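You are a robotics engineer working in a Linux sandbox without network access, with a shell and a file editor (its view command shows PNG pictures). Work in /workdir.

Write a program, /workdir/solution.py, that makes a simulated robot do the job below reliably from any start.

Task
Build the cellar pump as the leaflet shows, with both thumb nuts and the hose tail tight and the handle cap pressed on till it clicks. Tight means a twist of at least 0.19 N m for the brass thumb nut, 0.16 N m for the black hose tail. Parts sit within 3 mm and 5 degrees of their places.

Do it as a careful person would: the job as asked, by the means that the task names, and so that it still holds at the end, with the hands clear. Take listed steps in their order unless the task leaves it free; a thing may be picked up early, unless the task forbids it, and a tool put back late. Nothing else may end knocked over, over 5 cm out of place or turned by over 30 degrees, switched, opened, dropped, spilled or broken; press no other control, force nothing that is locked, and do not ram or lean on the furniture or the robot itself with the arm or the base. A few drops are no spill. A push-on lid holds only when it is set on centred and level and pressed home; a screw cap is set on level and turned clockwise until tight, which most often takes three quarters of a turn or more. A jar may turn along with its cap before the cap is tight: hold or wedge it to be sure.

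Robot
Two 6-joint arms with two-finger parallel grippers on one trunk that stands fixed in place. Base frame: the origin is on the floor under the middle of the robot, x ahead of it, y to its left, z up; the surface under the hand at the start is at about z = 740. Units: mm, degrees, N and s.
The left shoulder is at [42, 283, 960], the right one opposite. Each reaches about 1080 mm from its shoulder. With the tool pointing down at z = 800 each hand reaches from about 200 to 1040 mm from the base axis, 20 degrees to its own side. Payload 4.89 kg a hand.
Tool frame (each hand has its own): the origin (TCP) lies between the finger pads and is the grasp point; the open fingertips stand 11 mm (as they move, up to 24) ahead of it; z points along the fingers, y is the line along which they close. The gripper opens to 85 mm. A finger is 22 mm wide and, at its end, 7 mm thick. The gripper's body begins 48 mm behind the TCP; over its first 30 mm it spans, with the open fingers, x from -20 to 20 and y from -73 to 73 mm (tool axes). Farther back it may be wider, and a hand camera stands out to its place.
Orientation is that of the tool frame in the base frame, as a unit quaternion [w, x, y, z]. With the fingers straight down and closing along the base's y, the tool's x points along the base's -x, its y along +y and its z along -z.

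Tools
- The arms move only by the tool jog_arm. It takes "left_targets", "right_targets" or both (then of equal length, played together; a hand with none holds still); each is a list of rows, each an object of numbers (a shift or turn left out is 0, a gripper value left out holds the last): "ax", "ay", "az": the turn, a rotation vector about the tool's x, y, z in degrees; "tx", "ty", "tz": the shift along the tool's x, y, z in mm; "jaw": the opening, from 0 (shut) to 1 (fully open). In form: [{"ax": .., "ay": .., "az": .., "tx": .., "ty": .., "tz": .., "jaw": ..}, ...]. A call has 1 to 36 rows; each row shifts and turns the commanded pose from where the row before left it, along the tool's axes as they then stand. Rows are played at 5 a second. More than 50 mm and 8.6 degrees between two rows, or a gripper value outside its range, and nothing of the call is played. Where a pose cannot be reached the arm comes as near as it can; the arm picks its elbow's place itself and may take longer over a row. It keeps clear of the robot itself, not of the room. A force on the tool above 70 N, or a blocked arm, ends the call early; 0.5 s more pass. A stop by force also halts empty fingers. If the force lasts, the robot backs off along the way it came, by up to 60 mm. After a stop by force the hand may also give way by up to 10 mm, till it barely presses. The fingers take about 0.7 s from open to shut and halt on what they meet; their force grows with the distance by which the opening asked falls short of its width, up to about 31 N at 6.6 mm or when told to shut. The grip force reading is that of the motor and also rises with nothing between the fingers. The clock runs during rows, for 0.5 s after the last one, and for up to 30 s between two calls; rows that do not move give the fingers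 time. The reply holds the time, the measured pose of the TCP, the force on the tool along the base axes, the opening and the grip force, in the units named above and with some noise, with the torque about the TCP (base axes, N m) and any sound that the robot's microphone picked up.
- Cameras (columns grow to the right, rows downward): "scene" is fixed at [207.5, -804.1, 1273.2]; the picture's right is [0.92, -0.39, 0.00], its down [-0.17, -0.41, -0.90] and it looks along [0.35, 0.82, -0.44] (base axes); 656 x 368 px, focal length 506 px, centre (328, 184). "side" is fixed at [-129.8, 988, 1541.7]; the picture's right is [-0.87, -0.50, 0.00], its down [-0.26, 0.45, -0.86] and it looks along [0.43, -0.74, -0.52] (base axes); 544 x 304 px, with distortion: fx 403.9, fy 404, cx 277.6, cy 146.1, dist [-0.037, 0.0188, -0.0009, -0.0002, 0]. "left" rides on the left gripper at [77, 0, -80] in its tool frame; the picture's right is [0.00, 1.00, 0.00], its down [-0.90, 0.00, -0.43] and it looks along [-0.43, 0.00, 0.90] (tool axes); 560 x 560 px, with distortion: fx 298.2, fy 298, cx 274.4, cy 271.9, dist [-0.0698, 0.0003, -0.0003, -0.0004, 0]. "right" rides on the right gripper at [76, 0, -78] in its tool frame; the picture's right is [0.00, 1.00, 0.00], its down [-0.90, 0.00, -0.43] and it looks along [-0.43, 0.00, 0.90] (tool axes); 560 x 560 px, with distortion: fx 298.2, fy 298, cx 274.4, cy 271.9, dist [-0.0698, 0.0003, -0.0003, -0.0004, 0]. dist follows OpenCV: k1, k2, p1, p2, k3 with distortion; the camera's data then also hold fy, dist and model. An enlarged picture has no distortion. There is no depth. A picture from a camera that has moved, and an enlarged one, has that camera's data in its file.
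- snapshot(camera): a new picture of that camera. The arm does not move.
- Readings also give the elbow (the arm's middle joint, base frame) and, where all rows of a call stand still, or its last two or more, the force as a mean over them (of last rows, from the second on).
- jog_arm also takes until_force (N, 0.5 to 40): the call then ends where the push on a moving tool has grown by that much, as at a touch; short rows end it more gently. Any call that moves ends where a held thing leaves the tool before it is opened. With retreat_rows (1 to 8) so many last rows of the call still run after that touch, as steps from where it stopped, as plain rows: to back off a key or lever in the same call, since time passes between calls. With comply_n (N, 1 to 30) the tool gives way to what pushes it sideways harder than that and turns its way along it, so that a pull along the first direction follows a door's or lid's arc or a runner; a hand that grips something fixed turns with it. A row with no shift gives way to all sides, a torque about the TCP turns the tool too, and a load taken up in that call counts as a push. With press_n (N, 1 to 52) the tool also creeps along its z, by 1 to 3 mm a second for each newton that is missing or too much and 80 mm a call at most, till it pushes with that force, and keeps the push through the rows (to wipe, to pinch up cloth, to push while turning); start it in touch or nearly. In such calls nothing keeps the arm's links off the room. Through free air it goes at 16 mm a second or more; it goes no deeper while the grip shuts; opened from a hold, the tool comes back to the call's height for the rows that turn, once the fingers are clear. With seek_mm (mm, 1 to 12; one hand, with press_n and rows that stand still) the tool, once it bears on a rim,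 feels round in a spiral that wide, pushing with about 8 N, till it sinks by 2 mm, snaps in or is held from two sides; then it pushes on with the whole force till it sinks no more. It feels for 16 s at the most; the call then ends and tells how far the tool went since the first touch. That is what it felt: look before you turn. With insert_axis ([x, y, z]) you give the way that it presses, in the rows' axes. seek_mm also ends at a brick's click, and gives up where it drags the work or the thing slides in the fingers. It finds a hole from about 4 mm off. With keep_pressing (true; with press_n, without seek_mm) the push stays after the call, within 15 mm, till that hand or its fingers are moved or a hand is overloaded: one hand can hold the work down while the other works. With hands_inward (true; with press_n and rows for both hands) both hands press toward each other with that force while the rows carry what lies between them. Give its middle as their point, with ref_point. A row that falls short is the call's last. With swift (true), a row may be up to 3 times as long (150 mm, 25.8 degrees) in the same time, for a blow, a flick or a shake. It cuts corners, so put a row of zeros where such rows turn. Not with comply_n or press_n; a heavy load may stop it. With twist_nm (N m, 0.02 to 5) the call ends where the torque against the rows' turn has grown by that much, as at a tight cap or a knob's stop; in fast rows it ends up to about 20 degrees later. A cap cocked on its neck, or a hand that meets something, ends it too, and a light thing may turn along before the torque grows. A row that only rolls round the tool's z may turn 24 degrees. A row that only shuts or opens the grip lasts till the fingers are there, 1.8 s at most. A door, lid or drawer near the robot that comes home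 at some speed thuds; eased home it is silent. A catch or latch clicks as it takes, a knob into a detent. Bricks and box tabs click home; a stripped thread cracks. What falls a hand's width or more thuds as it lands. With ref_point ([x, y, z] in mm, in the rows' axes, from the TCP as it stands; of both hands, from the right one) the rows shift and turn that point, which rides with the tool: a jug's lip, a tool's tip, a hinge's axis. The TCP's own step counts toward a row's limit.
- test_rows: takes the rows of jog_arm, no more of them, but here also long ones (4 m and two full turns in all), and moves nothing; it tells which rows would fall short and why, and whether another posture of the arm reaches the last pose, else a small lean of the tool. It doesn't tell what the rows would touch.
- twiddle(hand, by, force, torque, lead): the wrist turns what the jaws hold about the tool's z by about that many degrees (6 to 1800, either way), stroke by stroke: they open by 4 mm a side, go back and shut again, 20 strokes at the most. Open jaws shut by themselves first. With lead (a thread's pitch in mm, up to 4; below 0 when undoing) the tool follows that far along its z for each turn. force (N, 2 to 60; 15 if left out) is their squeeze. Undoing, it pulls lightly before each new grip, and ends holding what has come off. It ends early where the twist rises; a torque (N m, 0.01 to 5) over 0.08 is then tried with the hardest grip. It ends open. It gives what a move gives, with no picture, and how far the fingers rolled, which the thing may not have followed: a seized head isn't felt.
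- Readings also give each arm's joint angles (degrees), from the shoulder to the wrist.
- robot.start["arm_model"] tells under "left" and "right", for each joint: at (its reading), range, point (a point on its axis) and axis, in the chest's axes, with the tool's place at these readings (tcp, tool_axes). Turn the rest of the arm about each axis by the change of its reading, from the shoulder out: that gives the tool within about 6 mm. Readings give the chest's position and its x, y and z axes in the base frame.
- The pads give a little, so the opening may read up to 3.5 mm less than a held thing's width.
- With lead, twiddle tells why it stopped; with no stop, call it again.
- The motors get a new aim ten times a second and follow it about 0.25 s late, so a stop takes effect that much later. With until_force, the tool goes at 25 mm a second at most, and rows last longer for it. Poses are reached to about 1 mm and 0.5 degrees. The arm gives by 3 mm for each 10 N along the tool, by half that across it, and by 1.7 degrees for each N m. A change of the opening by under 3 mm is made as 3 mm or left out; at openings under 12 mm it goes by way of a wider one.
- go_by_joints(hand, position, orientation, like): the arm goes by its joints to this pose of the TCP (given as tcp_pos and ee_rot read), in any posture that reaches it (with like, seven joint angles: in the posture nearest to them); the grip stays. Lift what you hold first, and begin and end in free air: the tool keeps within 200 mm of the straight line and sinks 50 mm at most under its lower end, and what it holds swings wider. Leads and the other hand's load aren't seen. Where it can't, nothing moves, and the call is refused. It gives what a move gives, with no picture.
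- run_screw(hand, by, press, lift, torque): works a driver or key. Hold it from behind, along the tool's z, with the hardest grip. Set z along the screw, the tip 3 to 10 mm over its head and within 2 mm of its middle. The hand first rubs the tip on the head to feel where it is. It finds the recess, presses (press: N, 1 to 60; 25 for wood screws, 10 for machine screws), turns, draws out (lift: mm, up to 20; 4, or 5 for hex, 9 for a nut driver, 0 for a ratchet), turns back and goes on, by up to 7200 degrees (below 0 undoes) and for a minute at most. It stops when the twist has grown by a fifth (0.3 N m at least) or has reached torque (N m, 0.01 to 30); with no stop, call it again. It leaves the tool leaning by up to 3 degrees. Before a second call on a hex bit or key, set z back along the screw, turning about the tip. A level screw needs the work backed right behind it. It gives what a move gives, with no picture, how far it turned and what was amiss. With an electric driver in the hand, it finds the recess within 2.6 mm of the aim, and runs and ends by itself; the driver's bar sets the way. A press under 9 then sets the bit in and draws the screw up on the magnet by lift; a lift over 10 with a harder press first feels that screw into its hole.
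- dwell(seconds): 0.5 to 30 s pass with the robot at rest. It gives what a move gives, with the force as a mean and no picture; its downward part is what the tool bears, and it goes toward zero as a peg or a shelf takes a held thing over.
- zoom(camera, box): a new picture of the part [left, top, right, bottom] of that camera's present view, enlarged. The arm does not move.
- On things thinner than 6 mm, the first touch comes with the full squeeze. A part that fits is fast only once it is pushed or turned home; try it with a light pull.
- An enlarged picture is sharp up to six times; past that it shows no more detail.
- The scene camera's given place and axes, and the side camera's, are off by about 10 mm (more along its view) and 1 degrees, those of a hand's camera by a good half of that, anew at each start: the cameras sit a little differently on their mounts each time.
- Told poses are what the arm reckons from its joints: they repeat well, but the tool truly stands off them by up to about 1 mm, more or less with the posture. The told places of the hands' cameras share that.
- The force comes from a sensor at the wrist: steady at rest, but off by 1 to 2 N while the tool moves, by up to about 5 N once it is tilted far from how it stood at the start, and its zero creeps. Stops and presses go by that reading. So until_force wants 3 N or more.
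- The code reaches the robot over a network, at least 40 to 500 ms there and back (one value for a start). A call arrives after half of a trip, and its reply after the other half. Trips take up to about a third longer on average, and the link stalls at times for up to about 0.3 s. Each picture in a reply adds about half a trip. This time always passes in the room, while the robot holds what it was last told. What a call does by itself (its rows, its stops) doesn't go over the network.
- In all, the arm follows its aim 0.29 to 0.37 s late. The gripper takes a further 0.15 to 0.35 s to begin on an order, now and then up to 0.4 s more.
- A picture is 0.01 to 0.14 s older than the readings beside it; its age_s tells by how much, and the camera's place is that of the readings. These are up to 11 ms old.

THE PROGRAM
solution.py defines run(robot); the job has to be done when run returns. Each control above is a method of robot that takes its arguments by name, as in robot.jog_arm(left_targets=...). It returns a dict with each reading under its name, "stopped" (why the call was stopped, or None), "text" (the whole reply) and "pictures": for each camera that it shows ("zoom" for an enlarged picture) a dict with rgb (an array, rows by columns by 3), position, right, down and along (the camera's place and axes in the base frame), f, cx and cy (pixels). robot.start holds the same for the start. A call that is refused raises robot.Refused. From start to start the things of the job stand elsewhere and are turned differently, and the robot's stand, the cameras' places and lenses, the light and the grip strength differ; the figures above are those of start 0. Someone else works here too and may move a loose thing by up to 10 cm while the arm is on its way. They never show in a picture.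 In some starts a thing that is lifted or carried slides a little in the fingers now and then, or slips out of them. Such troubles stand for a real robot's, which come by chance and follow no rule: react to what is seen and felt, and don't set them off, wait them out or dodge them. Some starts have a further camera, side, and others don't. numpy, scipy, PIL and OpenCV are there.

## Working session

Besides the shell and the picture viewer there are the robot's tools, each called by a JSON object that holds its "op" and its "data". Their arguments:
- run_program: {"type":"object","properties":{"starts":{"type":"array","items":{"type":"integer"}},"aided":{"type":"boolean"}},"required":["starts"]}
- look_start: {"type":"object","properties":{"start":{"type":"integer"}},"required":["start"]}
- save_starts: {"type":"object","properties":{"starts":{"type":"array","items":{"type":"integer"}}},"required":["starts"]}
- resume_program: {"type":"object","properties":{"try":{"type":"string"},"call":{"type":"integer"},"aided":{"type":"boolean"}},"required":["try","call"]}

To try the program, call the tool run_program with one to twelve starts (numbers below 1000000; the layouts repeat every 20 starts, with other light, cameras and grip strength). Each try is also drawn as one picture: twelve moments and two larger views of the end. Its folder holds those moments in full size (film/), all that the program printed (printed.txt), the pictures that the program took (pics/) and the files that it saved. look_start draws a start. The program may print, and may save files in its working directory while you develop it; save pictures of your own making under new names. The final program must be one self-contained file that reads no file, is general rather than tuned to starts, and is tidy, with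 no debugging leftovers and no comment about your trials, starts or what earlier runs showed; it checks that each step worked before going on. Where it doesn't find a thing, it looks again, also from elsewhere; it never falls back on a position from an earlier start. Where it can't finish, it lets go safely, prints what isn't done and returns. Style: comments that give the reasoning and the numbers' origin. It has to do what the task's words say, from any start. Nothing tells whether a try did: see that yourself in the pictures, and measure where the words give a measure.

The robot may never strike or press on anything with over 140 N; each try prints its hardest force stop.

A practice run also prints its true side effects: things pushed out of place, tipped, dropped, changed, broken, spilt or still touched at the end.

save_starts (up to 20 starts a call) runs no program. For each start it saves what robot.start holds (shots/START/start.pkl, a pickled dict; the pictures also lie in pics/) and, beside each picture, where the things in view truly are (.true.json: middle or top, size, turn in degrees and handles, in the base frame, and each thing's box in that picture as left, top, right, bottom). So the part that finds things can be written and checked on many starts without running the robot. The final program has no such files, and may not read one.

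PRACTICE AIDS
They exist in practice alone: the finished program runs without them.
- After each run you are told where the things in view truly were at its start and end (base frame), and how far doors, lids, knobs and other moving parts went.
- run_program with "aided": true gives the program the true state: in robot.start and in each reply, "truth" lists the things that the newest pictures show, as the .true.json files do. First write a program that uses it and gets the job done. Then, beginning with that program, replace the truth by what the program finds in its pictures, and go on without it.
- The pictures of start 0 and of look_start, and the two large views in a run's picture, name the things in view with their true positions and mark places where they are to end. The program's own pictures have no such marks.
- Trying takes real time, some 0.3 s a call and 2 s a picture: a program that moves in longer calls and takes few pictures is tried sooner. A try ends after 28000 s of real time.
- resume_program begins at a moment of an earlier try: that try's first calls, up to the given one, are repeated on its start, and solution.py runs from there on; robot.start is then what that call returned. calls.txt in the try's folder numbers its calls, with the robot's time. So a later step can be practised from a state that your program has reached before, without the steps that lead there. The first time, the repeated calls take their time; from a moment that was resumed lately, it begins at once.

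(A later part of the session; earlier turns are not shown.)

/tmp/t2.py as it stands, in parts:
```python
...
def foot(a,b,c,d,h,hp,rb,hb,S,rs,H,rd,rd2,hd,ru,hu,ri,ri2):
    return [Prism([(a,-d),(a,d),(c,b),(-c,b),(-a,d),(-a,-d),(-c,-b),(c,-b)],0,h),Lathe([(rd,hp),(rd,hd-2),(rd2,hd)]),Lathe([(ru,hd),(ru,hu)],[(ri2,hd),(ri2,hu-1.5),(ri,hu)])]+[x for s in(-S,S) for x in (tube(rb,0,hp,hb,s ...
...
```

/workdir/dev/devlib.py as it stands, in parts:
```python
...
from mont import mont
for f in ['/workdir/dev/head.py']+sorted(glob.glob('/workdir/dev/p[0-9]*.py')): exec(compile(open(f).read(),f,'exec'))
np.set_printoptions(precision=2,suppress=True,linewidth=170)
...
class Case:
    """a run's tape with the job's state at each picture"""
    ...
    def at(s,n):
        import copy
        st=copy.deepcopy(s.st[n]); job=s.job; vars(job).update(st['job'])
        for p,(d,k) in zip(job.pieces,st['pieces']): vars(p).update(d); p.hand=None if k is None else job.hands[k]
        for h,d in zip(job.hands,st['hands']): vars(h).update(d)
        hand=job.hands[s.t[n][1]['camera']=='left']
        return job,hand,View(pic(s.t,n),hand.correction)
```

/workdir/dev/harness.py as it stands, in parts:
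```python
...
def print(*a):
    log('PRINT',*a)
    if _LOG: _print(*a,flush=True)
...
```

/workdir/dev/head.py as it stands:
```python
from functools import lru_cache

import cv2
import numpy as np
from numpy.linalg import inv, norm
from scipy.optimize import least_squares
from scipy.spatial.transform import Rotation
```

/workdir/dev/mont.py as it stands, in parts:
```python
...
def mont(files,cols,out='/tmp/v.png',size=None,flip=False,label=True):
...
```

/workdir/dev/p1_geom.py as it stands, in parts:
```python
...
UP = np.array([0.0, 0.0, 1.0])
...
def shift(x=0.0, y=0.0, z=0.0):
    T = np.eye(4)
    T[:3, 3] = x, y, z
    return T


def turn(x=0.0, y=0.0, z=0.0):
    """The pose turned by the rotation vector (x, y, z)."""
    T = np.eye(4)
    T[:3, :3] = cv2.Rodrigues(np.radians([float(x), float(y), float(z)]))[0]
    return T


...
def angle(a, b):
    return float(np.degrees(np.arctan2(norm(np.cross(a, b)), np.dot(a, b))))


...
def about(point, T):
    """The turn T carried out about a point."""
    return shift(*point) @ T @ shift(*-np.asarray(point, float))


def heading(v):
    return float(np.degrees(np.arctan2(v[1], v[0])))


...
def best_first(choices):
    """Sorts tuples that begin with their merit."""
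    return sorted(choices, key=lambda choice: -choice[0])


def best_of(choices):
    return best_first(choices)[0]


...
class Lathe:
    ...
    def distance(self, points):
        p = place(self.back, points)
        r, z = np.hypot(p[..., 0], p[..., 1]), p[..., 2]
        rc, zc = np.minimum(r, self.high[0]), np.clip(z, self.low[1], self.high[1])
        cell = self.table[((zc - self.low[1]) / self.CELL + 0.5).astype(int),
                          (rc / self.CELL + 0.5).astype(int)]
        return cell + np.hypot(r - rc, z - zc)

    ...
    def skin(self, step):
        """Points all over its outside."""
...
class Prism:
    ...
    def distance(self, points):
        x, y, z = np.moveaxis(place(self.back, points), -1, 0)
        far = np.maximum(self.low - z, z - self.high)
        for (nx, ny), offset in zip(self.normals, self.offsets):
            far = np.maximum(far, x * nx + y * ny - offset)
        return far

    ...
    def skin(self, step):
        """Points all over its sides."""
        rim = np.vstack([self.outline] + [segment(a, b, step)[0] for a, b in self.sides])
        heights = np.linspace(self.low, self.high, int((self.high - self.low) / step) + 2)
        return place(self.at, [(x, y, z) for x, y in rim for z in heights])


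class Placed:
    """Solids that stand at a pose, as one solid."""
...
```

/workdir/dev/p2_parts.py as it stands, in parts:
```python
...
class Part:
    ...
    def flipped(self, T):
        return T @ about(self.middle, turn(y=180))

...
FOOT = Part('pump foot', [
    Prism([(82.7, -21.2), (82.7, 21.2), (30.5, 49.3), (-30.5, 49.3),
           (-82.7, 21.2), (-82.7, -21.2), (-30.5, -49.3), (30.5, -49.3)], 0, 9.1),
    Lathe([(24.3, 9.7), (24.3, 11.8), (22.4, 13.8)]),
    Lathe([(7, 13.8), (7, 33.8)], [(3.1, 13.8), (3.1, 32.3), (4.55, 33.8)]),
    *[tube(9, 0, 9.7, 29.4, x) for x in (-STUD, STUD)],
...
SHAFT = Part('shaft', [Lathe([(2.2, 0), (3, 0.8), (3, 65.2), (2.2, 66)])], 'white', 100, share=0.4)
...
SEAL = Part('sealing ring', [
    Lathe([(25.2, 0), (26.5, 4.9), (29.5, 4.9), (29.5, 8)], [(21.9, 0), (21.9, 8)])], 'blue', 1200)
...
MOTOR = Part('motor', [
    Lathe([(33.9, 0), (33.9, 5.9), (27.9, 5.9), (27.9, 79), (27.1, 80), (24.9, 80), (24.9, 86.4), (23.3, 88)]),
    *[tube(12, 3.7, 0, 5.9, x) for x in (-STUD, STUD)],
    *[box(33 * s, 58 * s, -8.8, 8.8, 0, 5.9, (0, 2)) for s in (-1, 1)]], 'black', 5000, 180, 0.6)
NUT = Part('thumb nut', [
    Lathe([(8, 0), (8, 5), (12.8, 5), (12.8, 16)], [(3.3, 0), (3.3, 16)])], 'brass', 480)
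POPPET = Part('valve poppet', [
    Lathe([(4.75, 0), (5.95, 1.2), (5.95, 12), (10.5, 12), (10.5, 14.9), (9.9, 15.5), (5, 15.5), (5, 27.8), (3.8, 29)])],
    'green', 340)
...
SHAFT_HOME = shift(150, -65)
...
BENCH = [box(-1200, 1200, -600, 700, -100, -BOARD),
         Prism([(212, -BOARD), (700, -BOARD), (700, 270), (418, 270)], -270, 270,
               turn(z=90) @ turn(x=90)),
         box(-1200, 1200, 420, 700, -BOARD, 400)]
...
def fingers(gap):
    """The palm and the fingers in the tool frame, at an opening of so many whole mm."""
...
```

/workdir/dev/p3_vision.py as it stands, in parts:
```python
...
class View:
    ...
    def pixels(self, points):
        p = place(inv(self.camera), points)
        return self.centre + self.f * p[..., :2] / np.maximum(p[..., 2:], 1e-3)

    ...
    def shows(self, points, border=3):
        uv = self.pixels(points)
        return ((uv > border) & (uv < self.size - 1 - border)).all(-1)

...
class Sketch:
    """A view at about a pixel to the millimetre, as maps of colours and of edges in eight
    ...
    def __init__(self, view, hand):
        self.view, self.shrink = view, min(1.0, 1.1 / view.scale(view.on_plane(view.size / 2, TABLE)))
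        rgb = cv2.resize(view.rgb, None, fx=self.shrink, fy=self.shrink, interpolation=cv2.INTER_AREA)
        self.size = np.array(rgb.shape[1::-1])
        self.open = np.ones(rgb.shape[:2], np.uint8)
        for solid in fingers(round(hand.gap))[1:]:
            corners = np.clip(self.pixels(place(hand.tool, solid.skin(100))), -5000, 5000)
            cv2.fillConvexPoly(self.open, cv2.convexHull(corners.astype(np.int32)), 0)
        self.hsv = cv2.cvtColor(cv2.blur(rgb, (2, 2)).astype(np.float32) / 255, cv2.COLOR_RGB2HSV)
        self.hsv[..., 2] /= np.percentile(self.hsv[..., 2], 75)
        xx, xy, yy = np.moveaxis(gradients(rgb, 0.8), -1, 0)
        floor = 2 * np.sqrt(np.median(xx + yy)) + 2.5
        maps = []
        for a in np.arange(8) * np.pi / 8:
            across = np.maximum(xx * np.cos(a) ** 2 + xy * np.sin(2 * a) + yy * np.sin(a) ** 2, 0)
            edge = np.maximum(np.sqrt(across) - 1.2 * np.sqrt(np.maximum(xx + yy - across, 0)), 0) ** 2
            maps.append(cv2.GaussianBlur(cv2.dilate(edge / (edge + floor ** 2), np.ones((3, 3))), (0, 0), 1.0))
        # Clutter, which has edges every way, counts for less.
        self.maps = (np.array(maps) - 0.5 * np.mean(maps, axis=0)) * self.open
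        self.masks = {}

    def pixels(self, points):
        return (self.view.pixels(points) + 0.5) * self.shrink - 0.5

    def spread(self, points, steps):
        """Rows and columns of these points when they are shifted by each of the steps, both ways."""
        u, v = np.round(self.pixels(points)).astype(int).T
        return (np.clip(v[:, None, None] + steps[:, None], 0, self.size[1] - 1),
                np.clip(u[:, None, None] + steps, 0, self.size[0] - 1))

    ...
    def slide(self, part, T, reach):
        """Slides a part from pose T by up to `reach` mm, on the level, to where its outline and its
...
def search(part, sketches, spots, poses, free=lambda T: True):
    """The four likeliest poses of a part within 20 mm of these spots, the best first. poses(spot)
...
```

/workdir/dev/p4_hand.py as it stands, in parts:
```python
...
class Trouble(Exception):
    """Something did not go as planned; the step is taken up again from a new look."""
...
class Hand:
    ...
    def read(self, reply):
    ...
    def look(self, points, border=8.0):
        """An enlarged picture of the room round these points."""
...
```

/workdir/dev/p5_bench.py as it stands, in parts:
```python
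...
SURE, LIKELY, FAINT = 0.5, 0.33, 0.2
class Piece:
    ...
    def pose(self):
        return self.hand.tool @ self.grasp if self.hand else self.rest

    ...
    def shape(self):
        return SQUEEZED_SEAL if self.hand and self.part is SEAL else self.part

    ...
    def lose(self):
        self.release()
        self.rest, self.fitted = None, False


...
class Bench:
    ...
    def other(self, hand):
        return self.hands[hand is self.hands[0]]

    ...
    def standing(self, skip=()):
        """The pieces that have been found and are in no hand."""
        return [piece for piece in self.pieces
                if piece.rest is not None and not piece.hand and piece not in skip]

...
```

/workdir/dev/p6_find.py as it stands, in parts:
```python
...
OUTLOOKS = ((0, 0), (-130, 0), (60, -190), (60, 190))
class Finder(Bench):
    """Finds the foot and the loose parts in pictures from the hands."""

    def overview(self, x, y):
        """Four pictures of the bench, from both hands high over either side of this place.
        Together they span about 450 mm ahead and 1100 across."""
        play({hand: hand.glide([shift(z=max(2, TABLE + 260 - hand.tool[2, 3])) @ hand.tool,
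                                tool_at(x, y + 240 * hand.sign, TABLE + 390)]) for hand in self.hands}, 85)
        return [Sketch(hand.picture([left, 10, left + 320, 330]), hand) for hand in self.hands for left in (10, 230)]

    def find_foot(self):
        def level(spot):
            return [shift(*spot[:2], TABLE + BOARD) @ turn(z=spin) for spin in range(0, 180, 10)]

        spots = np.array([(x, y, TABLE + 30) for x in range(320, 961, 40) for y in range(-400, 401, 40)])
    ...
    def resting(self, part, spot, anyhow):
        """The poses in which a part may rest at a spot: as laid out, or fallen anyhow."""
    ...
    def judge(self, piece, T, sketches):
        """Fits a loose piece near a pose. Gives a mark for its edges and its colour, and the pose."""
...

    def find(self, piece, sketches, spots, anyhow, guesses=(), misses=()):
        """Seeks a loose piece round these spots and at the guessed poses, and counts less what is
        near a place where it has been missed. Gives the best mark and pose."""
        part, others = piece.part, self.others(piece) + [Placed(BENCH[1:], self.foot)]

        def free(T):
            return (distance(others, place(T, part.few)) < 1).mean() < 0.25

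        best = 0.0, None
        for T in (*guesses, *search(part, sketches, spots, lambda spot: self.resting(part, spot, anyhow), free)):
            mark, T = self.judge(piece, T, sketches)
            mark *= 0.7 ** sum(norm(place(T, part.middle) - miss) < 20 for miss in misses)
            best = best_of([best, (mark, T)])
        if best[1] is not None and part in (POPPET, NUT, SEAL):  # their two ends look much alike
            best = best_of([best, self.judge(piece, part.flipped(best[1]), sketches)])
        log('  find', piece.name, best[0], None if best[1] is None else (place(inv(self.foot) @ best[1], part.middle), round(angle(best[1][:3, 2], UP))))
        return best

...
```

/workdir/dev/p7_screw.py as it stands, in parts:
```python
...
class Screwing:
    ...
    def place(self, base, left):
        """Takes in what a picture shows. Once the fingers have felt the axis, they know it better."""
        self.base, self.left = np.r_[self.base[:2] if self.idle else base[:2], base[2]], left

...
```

```bash
cd /workdir; python3 - <<'E'
def sub(path,*pairs):
    s=open('/workdir/dev/'+path).read()
    for a,b in pairs:
        assert s.count(a)==1,(path,a,s.count(a)); s=s.replace(a,b)
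    open('/workdir/dev/'+path,'w').write(s)
sub('head.py',('from functools import','from copy import copy\nfrom functools import'))
sub('p3_vision.py',
('''        rgb = cv2.resize(view.rgb, None, fx=self.shrink, fy=self.shrink, interpolation=cv2.INTER_AREA)
        self.size = np.array(rgb.shape[1::-1])
        self.open = np.ones(rgb.shape[:2], np.uint8)
        for solid in fingers(round(hand.gap))[1:]:
            corners = np.clip(self.pixels(place(hand.tool, solid.skin(100))), -5000, 5000)
            cv2.fillConvexPoly(self.open, cv2.convexHull(corners.astype(np.int32)), 0)
        self.hsv = cv2.cvtColor(cv2.blur(rgb, (2, 2)).astype(np.float32) / 255, cv2.COLOR_RGB2HSV)
''','''        rgb = cv2.resize(view.rgb, None, fx=self.shrink, fy=self.shrink, interpolation=cv2.INTER_AREA)
        self.size = np.array(rgb.shape[1::-1])
        self.open = 1 - self.cover([place(hand.tool, solid.skin(100)) for solid in fingers(round(hand.gap))[1:]])
        self.smooth = cv2.blur(rgb, (2, 2)).astype(np.float32) / 255
        self.hsv = cv2.cvtColor(self.smooth, cv2.COLOR_RGB2HSV)
'''),
('''    def spread(self, points, steps):
''','''    def cover(self, clouds):
        """A map that is 1 within the outline of each cloud of points."""
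        inside = np.zeros(self.size[::-1], np.uint8)
        for points in clouds:
            cv2.fillConvexPoly(inside, cv2.convexHull(np.clip(self.pixels(points), -5000, 5000).astype(np.int32)), 1)
        return inside

    def news(self, before, clouds):
        """A copy that keeps only what has changed since an earlier sketch from the same place, and
        what lies at these clouds of points. The two may be 2 px apart, and differ in exposure."""
        old, near = cv2.resize(before.smooth, tuple(self.size)), np.ones((5, 5))
        old *= np.median(self.smooth / (old + 0.01), axis=(0, 1))
        changed = np.maximum(self.smooth - cv2.dilate(old, near), cv2.erode(old, near) - self.smooth).max(2) > 0.06
        keep = cv2.dilate(cv2.medianBlur(changed.astype(np.uint8), 3) | self.cover(clouds), near, iterations=3)
        fresh = copy(self)
        fresh.open, fresh.maps, fresh.masks = self.open * keep, self.maps * keep, {}
        return fresh

    def spread(self, points, steps):
'''))
s=open('/workdir/dev/p6_find.py').read()
a=s.index('    def find(self, piece'); 
s=s[:a]+'''    def leaning(self, piece, T, tilt, sketches):
        """The best mark and pose for a piece that is tipped from pose T by so many degrees, any way."""
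        part, slid = piece.part, []
        for way in range(0, 360, 45):
            tipped = about(place(T, part.middle), turn(*tilt * turn(z=way)[:3, 0])) @ T
            tipped = shift(z=place(T, part.few)[:, 2].min() - place(tipped, part.few)[:, 2].min()) @ tipped
            slid += [sketch.slide(part, tipped, 8) for sketch in sketches]
        return best_of(self.judge(piece, pose, sketches) for _, pose in best_first(slid)[:3])

    def find(self, piece, sketches, spots, anyhow, guesses=(), misses=()):
        """Seeks a loose piece at the guessed poses and round these spots, and counts less what is
        near a place where it has been missed. Gives the best mark and pose."""
        part, others = piece.part, self.others(piece) + [Placed(BENCH[1:], self.foot)]

        def free(T):
            return (distance(others, place(T, part.few)) < 1).mean() < 0.25

        def weighed(mark, T):
            return mark * 0.7 ** sum(norm(place(T, part.middle) - miss) < 20 for miss in misses), T

        poses = search(part, sketches, spots, lambda spot: self.resting(part, spot, anyhow), free)
        best = best_of([(0.0, None), *(weighed(*self.judge(piece, T, sketches)) for T in (*guesses, *poses))])
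        for tilt in (16, 8) if anyhow else ():  # what has fallen may lean on something
            if 0.1 < best[0] < SURE:
                best = best_of([best, weighed(*self.leaning(piece, best[1], tilt, sketches))])
        if best[1] is not None and part in (POPPET, NUT, SEAL):  # their two ends look much alike
            best = best_of([best, weighed(*self.judge(piece, part.flipped(best[1]), sketches))])
        log('  find', piece.name, best[0], None if best[1] is None else (place(inv(self.foot) @ best[1], part.middle), round(angle(best[1][:3, 2], UP))))
        return best

    def find_again(self, piece, sketches, thorough):
        """Seeks a loose piece as laid out, or near where it was; if thorough, then anyhow and anywhere."""
        spots = place(self.foot, [(x, y, 15) for x in range(-600, 601, 40) for y in range(-400, 201, 40)])
        homes = [self.foot @ SHAFT_HOME] if piece.part is SHAFT else []
        if piece.last_seen is None:
            if homes:  # white and thin, it shows well only from close by, where it is checked
                return homes[0]
            stages = [(spots[distance(self.others(piece), spots) > piece.part.radius - 40], False, []), (spots, True, [])]
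        else:
            # Someone may have moved it by 100 mm; what fell may have rolled, or be on its seat.
            # The pump has the colours of many parts, so it comes last.
            near = norm((spots - piece.last_seen)[:, :2], axis=1) < 200
            apart = distance(FOOT.solids, place(inv(self.foot), spots) * [1, 1, 0]) >= 25
            seats = [shift(z=higher) @ self.foot @ piece.seat for higher in np.arange(0, piece.bears + 2, 3)]
            stages = [(spots[near & apart], True, seats + homes), (spots[~near & apart], True, []), (spots[~apart], True, [])]
        best = FAINT, None
        for stage in stages if thorough else stages[:1]:
            best = best_of([best, self.find(piece, sketches, *stage, piece.misses)])
            if best[0] > LIKELY:
                break
        return best[1]

    def look_round(self, wanted):
        """Looks the bench over, also from elsewhere, till the wanted piece is found. The others are
        checked too, the large ones first, as they hide and resemble small ones. What has gone
        missing is sought where the bench has changed since the first look."""
        for dx, dy in OUTLOOKS:
            sketches = self.overview(self.foot[0, 3] + 15 + dx, self.foot[1, 3] + dy)
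            loose = sorted(self.loose(), key=lambda piece: -piece.part.area)
            for piece in loose:
                if (piece.rest is not None and piece.part is not SHAFT
                        and any(sketch.view.shows(piece.points()).all() for sketch in sketches)
                        and self.judge(piece, piece.rest, sketches)[0] < FAINT):
                    piece.lose()
            for piece in (piece for piece in loose if piece.rest is None):
                telling = sketches
                if piece in self.laid_out and (dx, dy) == OUTLOOKS[0]:
                    own = [points for other, points in self.laid_out.items() if other.part is piece.part]
                    telling = [sketch.news(before, own) for sketch, before in zip(sketches, self.first_look)]
                piece.rest = self.find_again(piece, telling, piece is wanted)
            if not self.first_look:
                self.first_look, self.laid_out = sketches, {piece: piece.points() for piece in self.standing()}
            if wanted.rest is not None:
                return
        raise Trouble(f'the {wanted.name} was not found')
'''
s=s.replace('''    """Finds the foot and the loose parts in pictures from the hands."""
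''','''    """Finds the foot and the loose parts in pictures from the hands."""

    def __init__(self, robot):
        super().__init__(robot)
        self.first_look, self.laid_out = [], {}  # the first pictures of the parts, and where each was in them
''')
open('/workdir/dev/p6_find.py','w').write(s)
E
cat > dev/t_lost.py <<'E'
exec(open('/workdir/dev/devlib.py').read())
_log=log
def log(*a):
    if 'measure' not in a[0]: _log(*a)
c=Case('021_start26')
def sks(ns):
    sk=[]
    for n in ns:
        job,hand,v=c.at(n); sk.append(Sketch(v,hand))
    return sk
first=sks((41,42,43,44)); job,_,_=c.at(47); job.laid_out={p:p.points() for p in job.standing()}; job.first_look=first
sk=sks((141,142,143,144)); m=job.steps[5]
job.overview=lambda *a:sk
t0=time.time(); job.look_round(m); print(time.time()-t0, place(m.rest,MOTOR.middle),heading(m.rest[:3,0]))
ims=[]
for s,b in zip(sk,first):
    f=s.news(b,[job.laid_out[m]]); ims.append((f.smooth[...,::-1]*255*(0.35+0.65*f.open[...,None])).astype(np.uint8))
mont(ims,4,size=400)
E
python3 dev/t_lost.py
```

```text
  find motor 0.29239546443217684 (array([215.8 ,  79.73,  42.26]), 108)
  find motor 0.1541106776101494 (array([-79.73, -54.75,  42.27]), 108)
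  find motor 0.27560378972442723 (array([-27.57, -13.48,  43.99]), 91)
  find thumb nut 0.44114398838770447 (array([81.24, -3.16, 70.63]), 23)
47.42013359069824 [ 789.32 -260.56  794.26] -46.535282357983476
```

View /tmp/v.png

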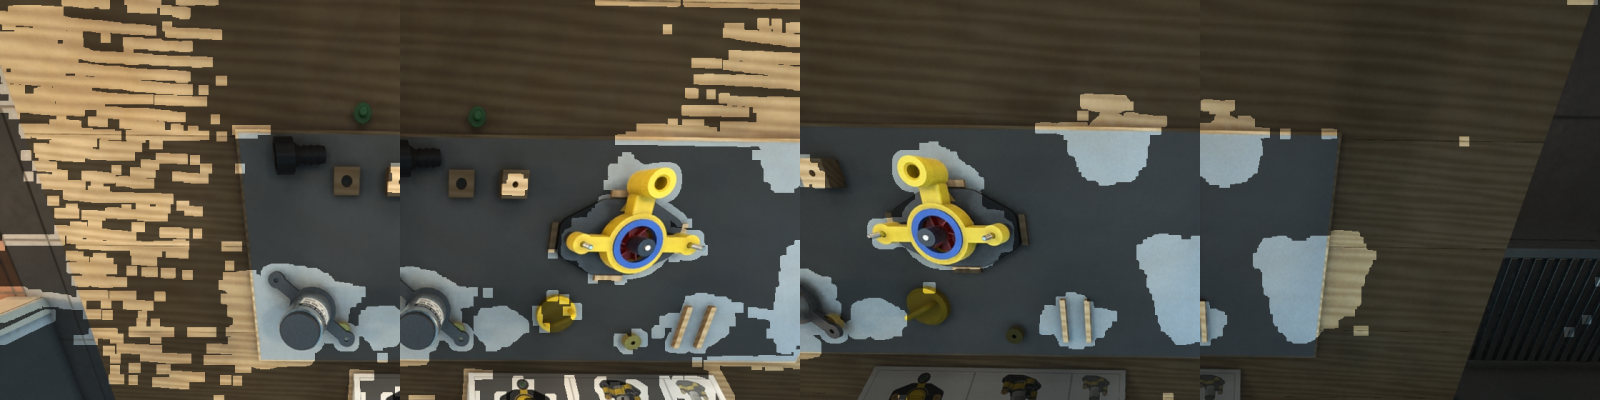

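```bash
cd /workdir; ls; ls dev; wc -l dev/*.py
```

```text
dev
pics
runs
shots
solution.py
start0
build.py
cal5.pkl
cal6.pkl
cal7.pkl
devlib.py
dims.py
dims2.py
harness.py
head.py
lg.sh
lib0.py
mock.py
mont.py
old
p1_geom.py
p2_parts.py
p3_vision.py
p4_hand.py
p5_bench.py
p6_find.py
p7_screw.py
p8_job.py
t_detect.py
t_find.py
t_lost.py
t_nut.py
x_arm.py
    21 dev/build.py
    66 dev/devlib.py
   105 dev/dims.py
    30 dev/dims2.py
    83 dev/harness.py
     9 dev/head.py
    67 dev/lib0.py
   124 dev/mock.py
    17 dev/mont.py
   222 dev/p1_geom.py
   141 dev/p2_parts.py
   262 dev/p3_vision.py
   230 dev/p4_hand.py
   332 dev/p5_bench.py
   161 dev/p6_find.py
   114 dev/p7_screw.py
   427 dev/p8_job.py
    29 dev/t_detect.py
    24 dev/t_find.py
    18 dev/t_lost.py
    14 dev/t_nut.py
    35 dev/x_arm.py
  2531 total
```

```bash
cd /workdir/dev; cat head.py p1_geom.py p2_parts.py
```

```text
from copy import copy
from functools import lru_cache

import cv2
import numpy as np
from numpy.linalg import inv, norm
from scipy.optimize import least_squares
from scipy.spatial.transform import Rotation

# ------------------------------------------------------------------ poses (4 x 4, mm and degrees)

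UP = np.array([0.0, 0.0, 1.0])


def unit(v):
    v = np.asarray(v, float)
    return v / np.maximum(norm(v, axis=-1, keepdims=True), 1e-12)


def shift(x=0.0, y=0.0, z=0.0):
    T = np.eye(4)
    T[:3, 3] = x, y, z
    return T


def turn(x=0.0, y=0.0, z=0.0):
    """The pose turned by the rotation vector (x, y, z)."""
    T = np.eye(4)
    T[:3, :3] = cv2.Rodrigues(np.radians([float(x), float(y), float(z)]))[0]
    return T


def rotvec(T):
    return Rotation.from_matrix(T[:3, :3]).as_rotvec(degrees=True)


def place(T, points):
    return np.asarray(points, float) @ T[:3, :3].T + T[:3, 3]


def angle(a, b):
    return float(np.degrees(np.arctan2(norm(np.cross(a, b)), np.dot(a, b))))


def swing(a, b):
    """The shortest turn that takes direction a to direction b."""
    axis = np.cross(a, b)
    if norm(axis) < 1e-9:
        axis = np.cross(a, [0.6, 0.8, 0.0])
    return turn(*unit(axis) * angle(a, b))


def about(point, T):
    """The turn T carried out about a point."""
    return shift(*point) @ T @ shift(*-np.asarray(point, float))


def heading(v):
    return float(np.degrees(np.arctan2(v[1], v[0])))


def wrap(a, period=360.0):
    return (a + period / 2) % period - period / 2


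def best_first(choices):
    """Sorts tuples that begin with their merit."""
    return sorted(choices, key=lambda choice: -choice[0])


def best_of(choices):
    return best_first(choices)[0]


# ------------------------------------------------------------------ shapes


def segment(a, b, step):
    """Points along a straight edge, and its direction at each."""
    a, b = np.asarray(a, float), np.asarray(b, float)
    n = max(1, round(norm(b - a) / step))
    return a + np.outer((np.arange(n) + 0.5) / n, b - a), np.tile(unit(b - a), (n, 1))


class Lathe:
    """A turned solid: outer and inner profile as (radius, height) pairs from the bottom up.
    Its rims between the two `dull` heights do not show in pictures."""

    CELL = 0.125  # mm to a cell of the distance table over radius and height

    def __init__(self, outer, inner=(), at=np.eye(4), dull=(0, 0)):
        self.outer, self.inner = np.array(outer, float), np.array(inner, float).reshape(-1, 2)
        self.at, self.back = at, inv(at)
        self.rims = [(r, z) for r, z in np.vstack([self.outer, self.inner]) if not dull[0] < z < dull[1]]
        self.low = np.array([0.0, self.outer[0, 1] - 2])
        self.high = self.outer.max(0) + 2
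        closing = self.inner[::-1] if len(self.inner) else self.outer[[-1, 0]] * [0, 1]
        section = np.zeros(((self.high - self.low) / self.CELL + 2).astype(int)[::-1], np.uint8)
        corners = (np.vstack([self.outer, closing]) - self.low) / self.CELL
        cv2.fillPoly(section, [np.round(corners).astype(np.int32)], 1)
        out, deep = (cv2.distanceTransform(m, cv2.DIST_L2, 5) for m in (1 - section, section))
        self.table = (out - np.maximum(deep - 1, 0)) * self.CELL

    def distance(self, points):
        p = place(self.back, points)
        r, z = np.hypot(p[..., 0], p[..., 1]), p[..., 2]
        rc, zc = np.minimum(r, self.high[0]), np.clip(z, self.low[1], self.high[1])
        cell = self.table[((zc - self.low[1]) / self.CELL + 0.5).astype(int),
                          (rc / self.CELL + 0.5).astype(int)]
        return cell + np.hypot(r - rc, z - zc)

    def edges(self, eye, step):
        """Its rims, and the outlines of its walls as seen from the eye."""
        ex, ey, ez = place(self.back, eye)
        found = []
        for r, z in self.rims:
            a = np.linspace(0, 2 * np.pi, max(10, round(2 * np.pi * r / step)), endpoint=False)
            c, s = np.cos(a), np.sin(a)
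            found.append((np.c_[r * c, r * s, np.full(len(a), z)], np.c_[-s, c, 0 * a]))
        for (r0, z0), (r1, z1) in zip(self.outer, self.outer[1:]):
            if z1 - z0 > 1.5:
                # The line of sight grazes the cone where its radius at the eye's height
                # equals the eye's distance from the axis along that meridian.
                graze = (r0 + (r1 - r0) * (ez - z0) / (z1 - z0)) / max(np.hypot(ex, ey), 1e-6)
                for side in (-1, 1) if abs(graze) < 0.9 else ():
                    a = np.arctan2(ey, ex) + side * np.arccos(graze)
                    c, s = np.cos(a), np.sin(a)
                    found.append(segment((r0 * c, r0 * s, z0), (r1 * c, r1 * s, z1), step))
        return [(place(self.at, p), t @ self.at[:3, :3].T) for p, t in found]

    def skin(self, step):
        """Points all over its outside."""
        profile = np.vstack([self.outer[:1] * [0, 1], self.outer, self.outer[-1:] * [0, 1]])
        if len(self.inner):
            profile[[0, -1]] = self.inner[[0, -1]]
        rings = np.vstack([profile] + [segment(a, b, step)[0] for a, b in zip(profile, profile[1:])
                                       if norm(b - a) > step])
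        return place(self.at, [(r * np.cos(a), r * np.sin(a), z) for r, z in rings
                               for a in np.linspace(0, 2 * np.pi, int(2 * np.pi * r / step) + 2)])


class Prism:
    """A convex outline (anticlockwise) drawn up from one height to another."""

    def __init__(self, outline, low, high, at=np.eye(4), sides=None):
        self.outline, self.low, self.high = np.array(outline, float), low, high
        self.at, self.back = at, inv(at)
        self.sides = list(zip(self.outline, np.roll(self.outline, -1, 0)))
        along = unit([b - a for a, b in self.sides])
        self.normals = np.c_[along[:, 1], -along[:, 0]]
        self.offsets = (self.normals * self.outline).sum(1)
        self.shown = self.sides if sides is None else [self.sides[i] for i in sides]

    def distance(self, points):
        x, y, z = np.moveaxis(place(self.back, points), -1, 0)
        far = np.maximum(self.low - z, z - self.high)
        for (nx, ny), offset in zip(self.normals, self.offsets):
            far = np.maximum(far, x * nx + y * ny - offset)
        return far

    def edges(self, eye, step):
        found = [segment((*a, z), (*b, z), step) for z in (self.low, self.high) for a, b in self.shown]
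        return [(place(self.at, p), t @ self.at[:3, :3].T) for p, t in found]

    def skin(self, step):
        """Points all over its sides."""
        rim = np.vstack([self.outline] + [segment(a, b, step)[0] for a, b in self.sides])
        heights = np.linspace(self.low, self.high, int((self.high - self.low) / step) + 2)
        return place(self.at, [(x, y, z) for x, y in rim for z in heights])


class Placed:
    """Solids that stand at a pose, as one solid."""

    def __init__(self, solids, at):
        self.solids, self.at, self.back = solids, at, inv(at)

    def distance(self, points):
        return distance(self.solids, place(self.back, points))

    def edges(self, eye, step):
        points, tangents = edges(self.solids, place(self.back, eye), step)
        return [(place(self.at, points), tangents @ self.at[:3, :3].T)]

    def skin(self, step):
        return place(self.at, skin(self.solids, step))


def box(x0, x1, y0, y1, z0, z1, sides=None):
    (x0, x1), (y0, y1) = sorted((x0, x1)), sorted((y0, y1))
    return Prism([(x0, y0), (x1, y0), (x1, y1), (x0, y1)], z0, z1, sides=sides)


def tube(outer, inner, low, high, x=0.0, y=0.0):
    bore = [(inner, low), (inner, high)] if inner else ()
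    return Lathe([(outer, low), (outer, high)], bore, shift(x, y))


def rod(a, b, radius):
    a, b = np.array(a, float), np.array(b, float)
    return Lathe([(radius, 0), (radius, norm(b - a))], at=shift(*a) @ swing(UP, b - a), dull=(-np.inf, np.inf))


def distance(solids, points):
    """About how far each point is from the nearest of the solids; below 0 inside."""
    return np.min([solid.distance(points) for solid in solids], axis=0)


def skin(solids, step):
    return np.vstack([solid.skin(step) for solid in solids])


def edges(solids, eye, step):
    found = [edge for solid in solids for edge in solid.edges(eye, step)]
    return np.vstack([p for p, _ in found]), np.vstack([t for _, t in found])


def hidden(solids, points, eye):
    """Which points the solids hide from the eye. Each line of sight is walked in steps as long
    as the free room round it, and of 0.7 mm at least."""
    ray, left = unit(eye - points), norm(eye - points, axis=1)
    gone, blocked = np.full(len(points), 0.7), np.zeros(len(points), bool)
    live = np.arange(len(points))
    for count in range(40):
        if not len(live):
            break
        room = distance(solids, points[live] + ray[live] * gone[live, None])
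        blocked[live] = room < -0.15
        gone[live] += np.maximum(room, 0.7 + 0.1 * count)
        live = live[~blocked[live] & (gone[live] < left[live])]
    return blocked
# ------------------------------------------------------------------ the kit
# Sizes were measured on enlarged pictures of the parts. A part's frame has its origin in the
# middle of its underside and z up its axis. On the built pump x runs along the two studs and
# -y points along the foot's arrow, where the leaflet has the outlet and the motor's label.

STUD, OUTLET = 66.0, 68.0  # the studs' and the outlet's distance from the pump's axis
BOARD = 12.0  # the work board's thickness
ON_BUSH = 57.6  # the TCP's height over the foot's underside when the shut fingertips touch its bush
ARROW = np.array([0.0, -35.0, 9.7])  # the yellow arrow on the foot
TABLE = 740.0  # about the height of the bench top, as the task gives it


class Part:
    def __init__(self, name, solids, colour, area, period=None, share=0.8):
        """area: the square mm that it covers from above, and share: how much of it has its colour.
        period: the turn (degrees) after which it looks the same; None if it is round."""
        self.name, self.solids, self.colour, self.period = name, solids, colour, period
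        self.area, self.share = area, share
        self.skin = skin(solids, 4.0)
        self.few = self.skin[::len(self.skin) // 60 + 1]
        self.height = float(self.skin[:, 2].max())
        self.middle = np.array([0.0, 0.0, self.height / 2])
        self.radius = float(norm(self.skin - self.middle, axis=1).max())

    def flipped(self, T):
        return T @ about(self.middle, turn(y=180))

    def alike(self, T, like):
        """Of the poses in which it looks as at T, the nearest to another."""
        if self in REVERSIBLE and T[:3, 2] @ like[:3, 2] < 0:
            T = self.flipped(T)
        spin = heading((inv(T) @ swing(like[:3, 2], T[:3, 2]) @ like)[:3, 0])
        return T @ turn(z=spin - wrap(spin, self.period) if self.period else spin)

    def apart(self, a, b):
        """The mm and the degrees between two of its poses."""
        return norm(place(a, self.middle) - place(b, self.middle)), norm(rotvec(inv(b) @ self.alike(a, b)))


FOOT = Part('pump foot', [
    Prism([(82.7, -21.2), (82.7, 21.2), (30.5, 49.3), (-30.5, 49.3),
           (-82.7, 21.2), (-82.7, -21.2), (-30.5, -49.3), (30.5, -49.3)], 0, 9.1),
    Lathe([(24.3, 9.7), (24.3, 11.8), (22.4, 13.8)]),
    Lathe([(7, 13.8), (7, 33.8)], [(3.1, 13.8), (3.1, 32.3), (4.55, 33.8)]),
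    *[tube(9, 0, 9.7, 29.4, x) for x in (-STUD, STUD)],
    *[Lathe([(3, 29.4), (3, 77), (2.2, 78)], at=shift(x)) for x in (-STUD, STUD)]], 'black', 12000, 180)
STRAINER = Part('strainer ring', [
    Lathe([(29, 0), (29, 19.8)], [(26.1, 0), (24.9, 1.2), (24.9, 18.6), (26.1, 19.8)])], 'steel', 700, share=0.5)
CASING = Part('casing', [
    Lathe([(35.9, 0), (35.9, 24)], [(10.9, 0), (10.9, 2.9), (26.9, 2.9), (26.9, 22.6), (27.9, 24)]),
    Lathe([(15, 0), (15, 44)], [(6.55, 0), (6.55, 42), (8.6, 44)], shift(y=-OUTLET)),
    box(-11.8, 11.8, -58, -34, 1, 20, (1, 3)),
    *[tube(12, 3.55, 0, 23.8, x) for x in (-STUD, STUD)],
    *[box(35 * s, 58 * s, -8.9, 8.9, 0, 23.8, (0, 2)) for s in (-1, 1)]], 'yellow', 6000, 360)
SHAFT = Part('shaft', [Lathe([(2.2, 0), (3, 0.8), (3, 65.2), (2.2, 66)])], 'white', 100, share=0.4)
IMPELLER = Part('impeller', [
    Lathe([(23.4, 0), (23.4, 2.4), (9.9, 2.4), (9.9, 16), (9.9, 43)], [(3.35, 0), (3.35, 43)])], 'red', 1700, share=0.45)
SEAL = Part('sealing ring', [
    Lathe([(25.2, 0), (26.5, 4.9), (29.5, 4.9), (29.5, 8)], [(21.9, 0), (21.9, 8)])], 'blue', 1200)
# The soft seal lifts only when squeezed to 47 mm or less; it then narrows, but grows no longer.
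# The fingers end about 1 mm short of the opening that is asked.
SEAL_SQUEEZE = 40.0
SQUEEZED_SEAL = Part(SEAL.name, [Placed(SEAL.solids, np.diag([1, (SEAL_SQUEEZE + 1) / 59, 1, 1]))], 'blue', 850)
MOTOR = Part('motor', [
    Lathe([(33.9, 0), (33.9, 5.9), (27.9, 5.9), (27.9, 79), (27.1, 80), (24.9, 80), (24.9, 86.4), (23.3, 88)]),
    *[tube(12, 3.7, 0, 5.9, x) for x in (-STUD, STUD)],
    *[box(33 * s, 58 * s, -8.8, 8.8, 0, 5.9, (0, 2)) for s in (-1, 1)]], 'black', 5000, 180, 0.6)
NUT = Part('thumb nut', [
    Lathe([(8, 0), (8, 5), (12.8, 5), (12.8, 16)], [(3.3, 0), (3.3, 16)])], 'brass', 480)
POPPET = Part('valve poppet', [
    Lathe([(4.75, 0), (5.95, 1.2), (5.95, 12), (10.5, 12), (10.5, 14.9), (9.9, 15.5), (5, 15.5), (5, 27.8), (3.8, 29)])],
    'green', 340)
TAIL = Part('hose tail', [
    Lathe([(19.6, 0), (19.6, 21), (15, 21), (9.35, 31), (9.35, 34), (10.95, 34), (9.35, 42),
           (10.95, 42), (9.35, 50), (10.95, 50), (9.35, 59)],
          [(17, 0), (15.5, 2), (15.5, 18), (6.9, 26), (6.9, 59)], dull=(25, 55))], 'black', 1500)
CAP = Part('handle cap', [
    Lathe([(29, 0), (29, 11), (24, 16)]), rod((-12.8, 0, 38.2), (12.8, 0, 38.2), 4),
    *[rod((19 * s, 0, 16), (19 * s, 0, 32.3), 4) for s in (-1, 1)],
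    *[rod((19 * s, 0, 32.3), (12.8 * s, 0, 38.2), 4) for s in (-1, 1)]], 'yellow', 2600, 180)

REVERSIBLE = (STRAINER, SHAFT)  # the same either way up

# Where a part that lies is taken across its axis: the height of the fingers' middle on it, its width
# there, and how far their tips pass its axis. The first leave its upper end free for the other hand.
CROSS_GRIPS = {TAIL: [(10, 38.5, 10), (19, 38.5, 10)], POPPET: [(-2, 11.8, 6), (6, 21, 6), (13.4, 21, 6)],
               SHAFT: [(16, 6, 2.5), (33, 6, 2.5)], IMPELLER: [(1, 46.8, 10)], STRAINER: [(-4, 58, 10), (10, 58, 10)],
               NUT: [(-7, 16, 7), (10, 25.6, 7)], MOTOR: [(26, 55.8, 10)], CAP: [(0, 58, 10)]}

# What is glued to the work board, in the frame of the foot that stands in its nest: the board,
# the nest's four strips, the shaft's block, the low block beside it and the seal's two rails.
SHAFT_HOME = shift(150, -65)
SHAFT_BLOCK = box(134, 166, -81, -49, 0, 26)
FIXTURES = [box(-350, 350, -120, 200, -BOARD, 0),
            *[box(-20, 20, 50 * s, 59 * s, 0, 7) for s in (-1, 1)],
            *[box(82 * s, 91 * s, -20, 20, 0, 7) for s in (-1, 1)],
            SHAFT_BLOCK, box(197, 227, -80, -50, 0, 10),
            *[box(-150 + 13 * s, -150 + 22 * s, 99, 167, 0, 9) for s in (-1, 1)]]


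def ground(points, blocks):
    """The height of the bench, or of the highest of these blocks, under each point."""
    return np.max([np.where(block.distance(points * [1, 1, 0] + UP * block.high) < 0.01, block.high, -BOARD)
                   for block in blocks], axis=0)


# The bench top, and the room that is left to the leaflet's stand and the wall behind the board.
BENCH = [box(-1200, 1200, -600, 700, -100, -BOARD),
         Prism([(212, -BOARD), (700, -BOARD), (700, 270), (418, 270)], -270, 270,
               turn(z=90) @ turn(x=90)),
         box(-1200, 1200, 420, 700, -BOARD, 400)]


def tip_depth(gap):
    """How far the fingertips stand ahead of the TCP: they swing on links 57 mm long."""
    return float(np.sqrt(57.15 ** 2 - (gap / 2 - 5.2) ** 2) - 32.5)


@lru_cache(maxsize=None)
def fingers(gap):
    """The palm and the fingers in the tool frame, at an opening of so many whole mm."""
    tip, half = tip_depth(gap), gap / 2
    knuckle = (61 + 14 * (gap / 85) ** 0.7, -65 - 0.3 * gap)
    links = [(half + 1, tip - 38), (5, -80), (knuckle[0], knuckle[1] - 7), (knuckle[0], knuckle[1] + 6),
             (half + 32, tip - 45), (half + 13, tip - 38)]
    solids = [box(-19, 19, -24, 24, -105, -49)]
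    for s in (-1, 1):
        solids += [box(-11, 11, s * half, s * (half + 7), tip - 38, tip),
                   box(-8, 8, s * (half + 7), s * (half + 13), tip - 38, tip - 6),
                   Prism(links, -17, 17, turn(z=90 * s) @ turn(x=90))]
    return solids


# The gripper's base, the camera with its bracket, and the box on the side opposite.
WRIST = [tube(38, 0, -160, -103), box(62, 99, -15, 15, -120, -84), box(38, 62, -6, 6, -130, -104),
         box(-54, -29, -22, 22, -123, -85)]


@lru_cache(maxsize=None)
def gripper_skin(gap):
    return skin(fingers(gap) + WRIST, 5.0)
```

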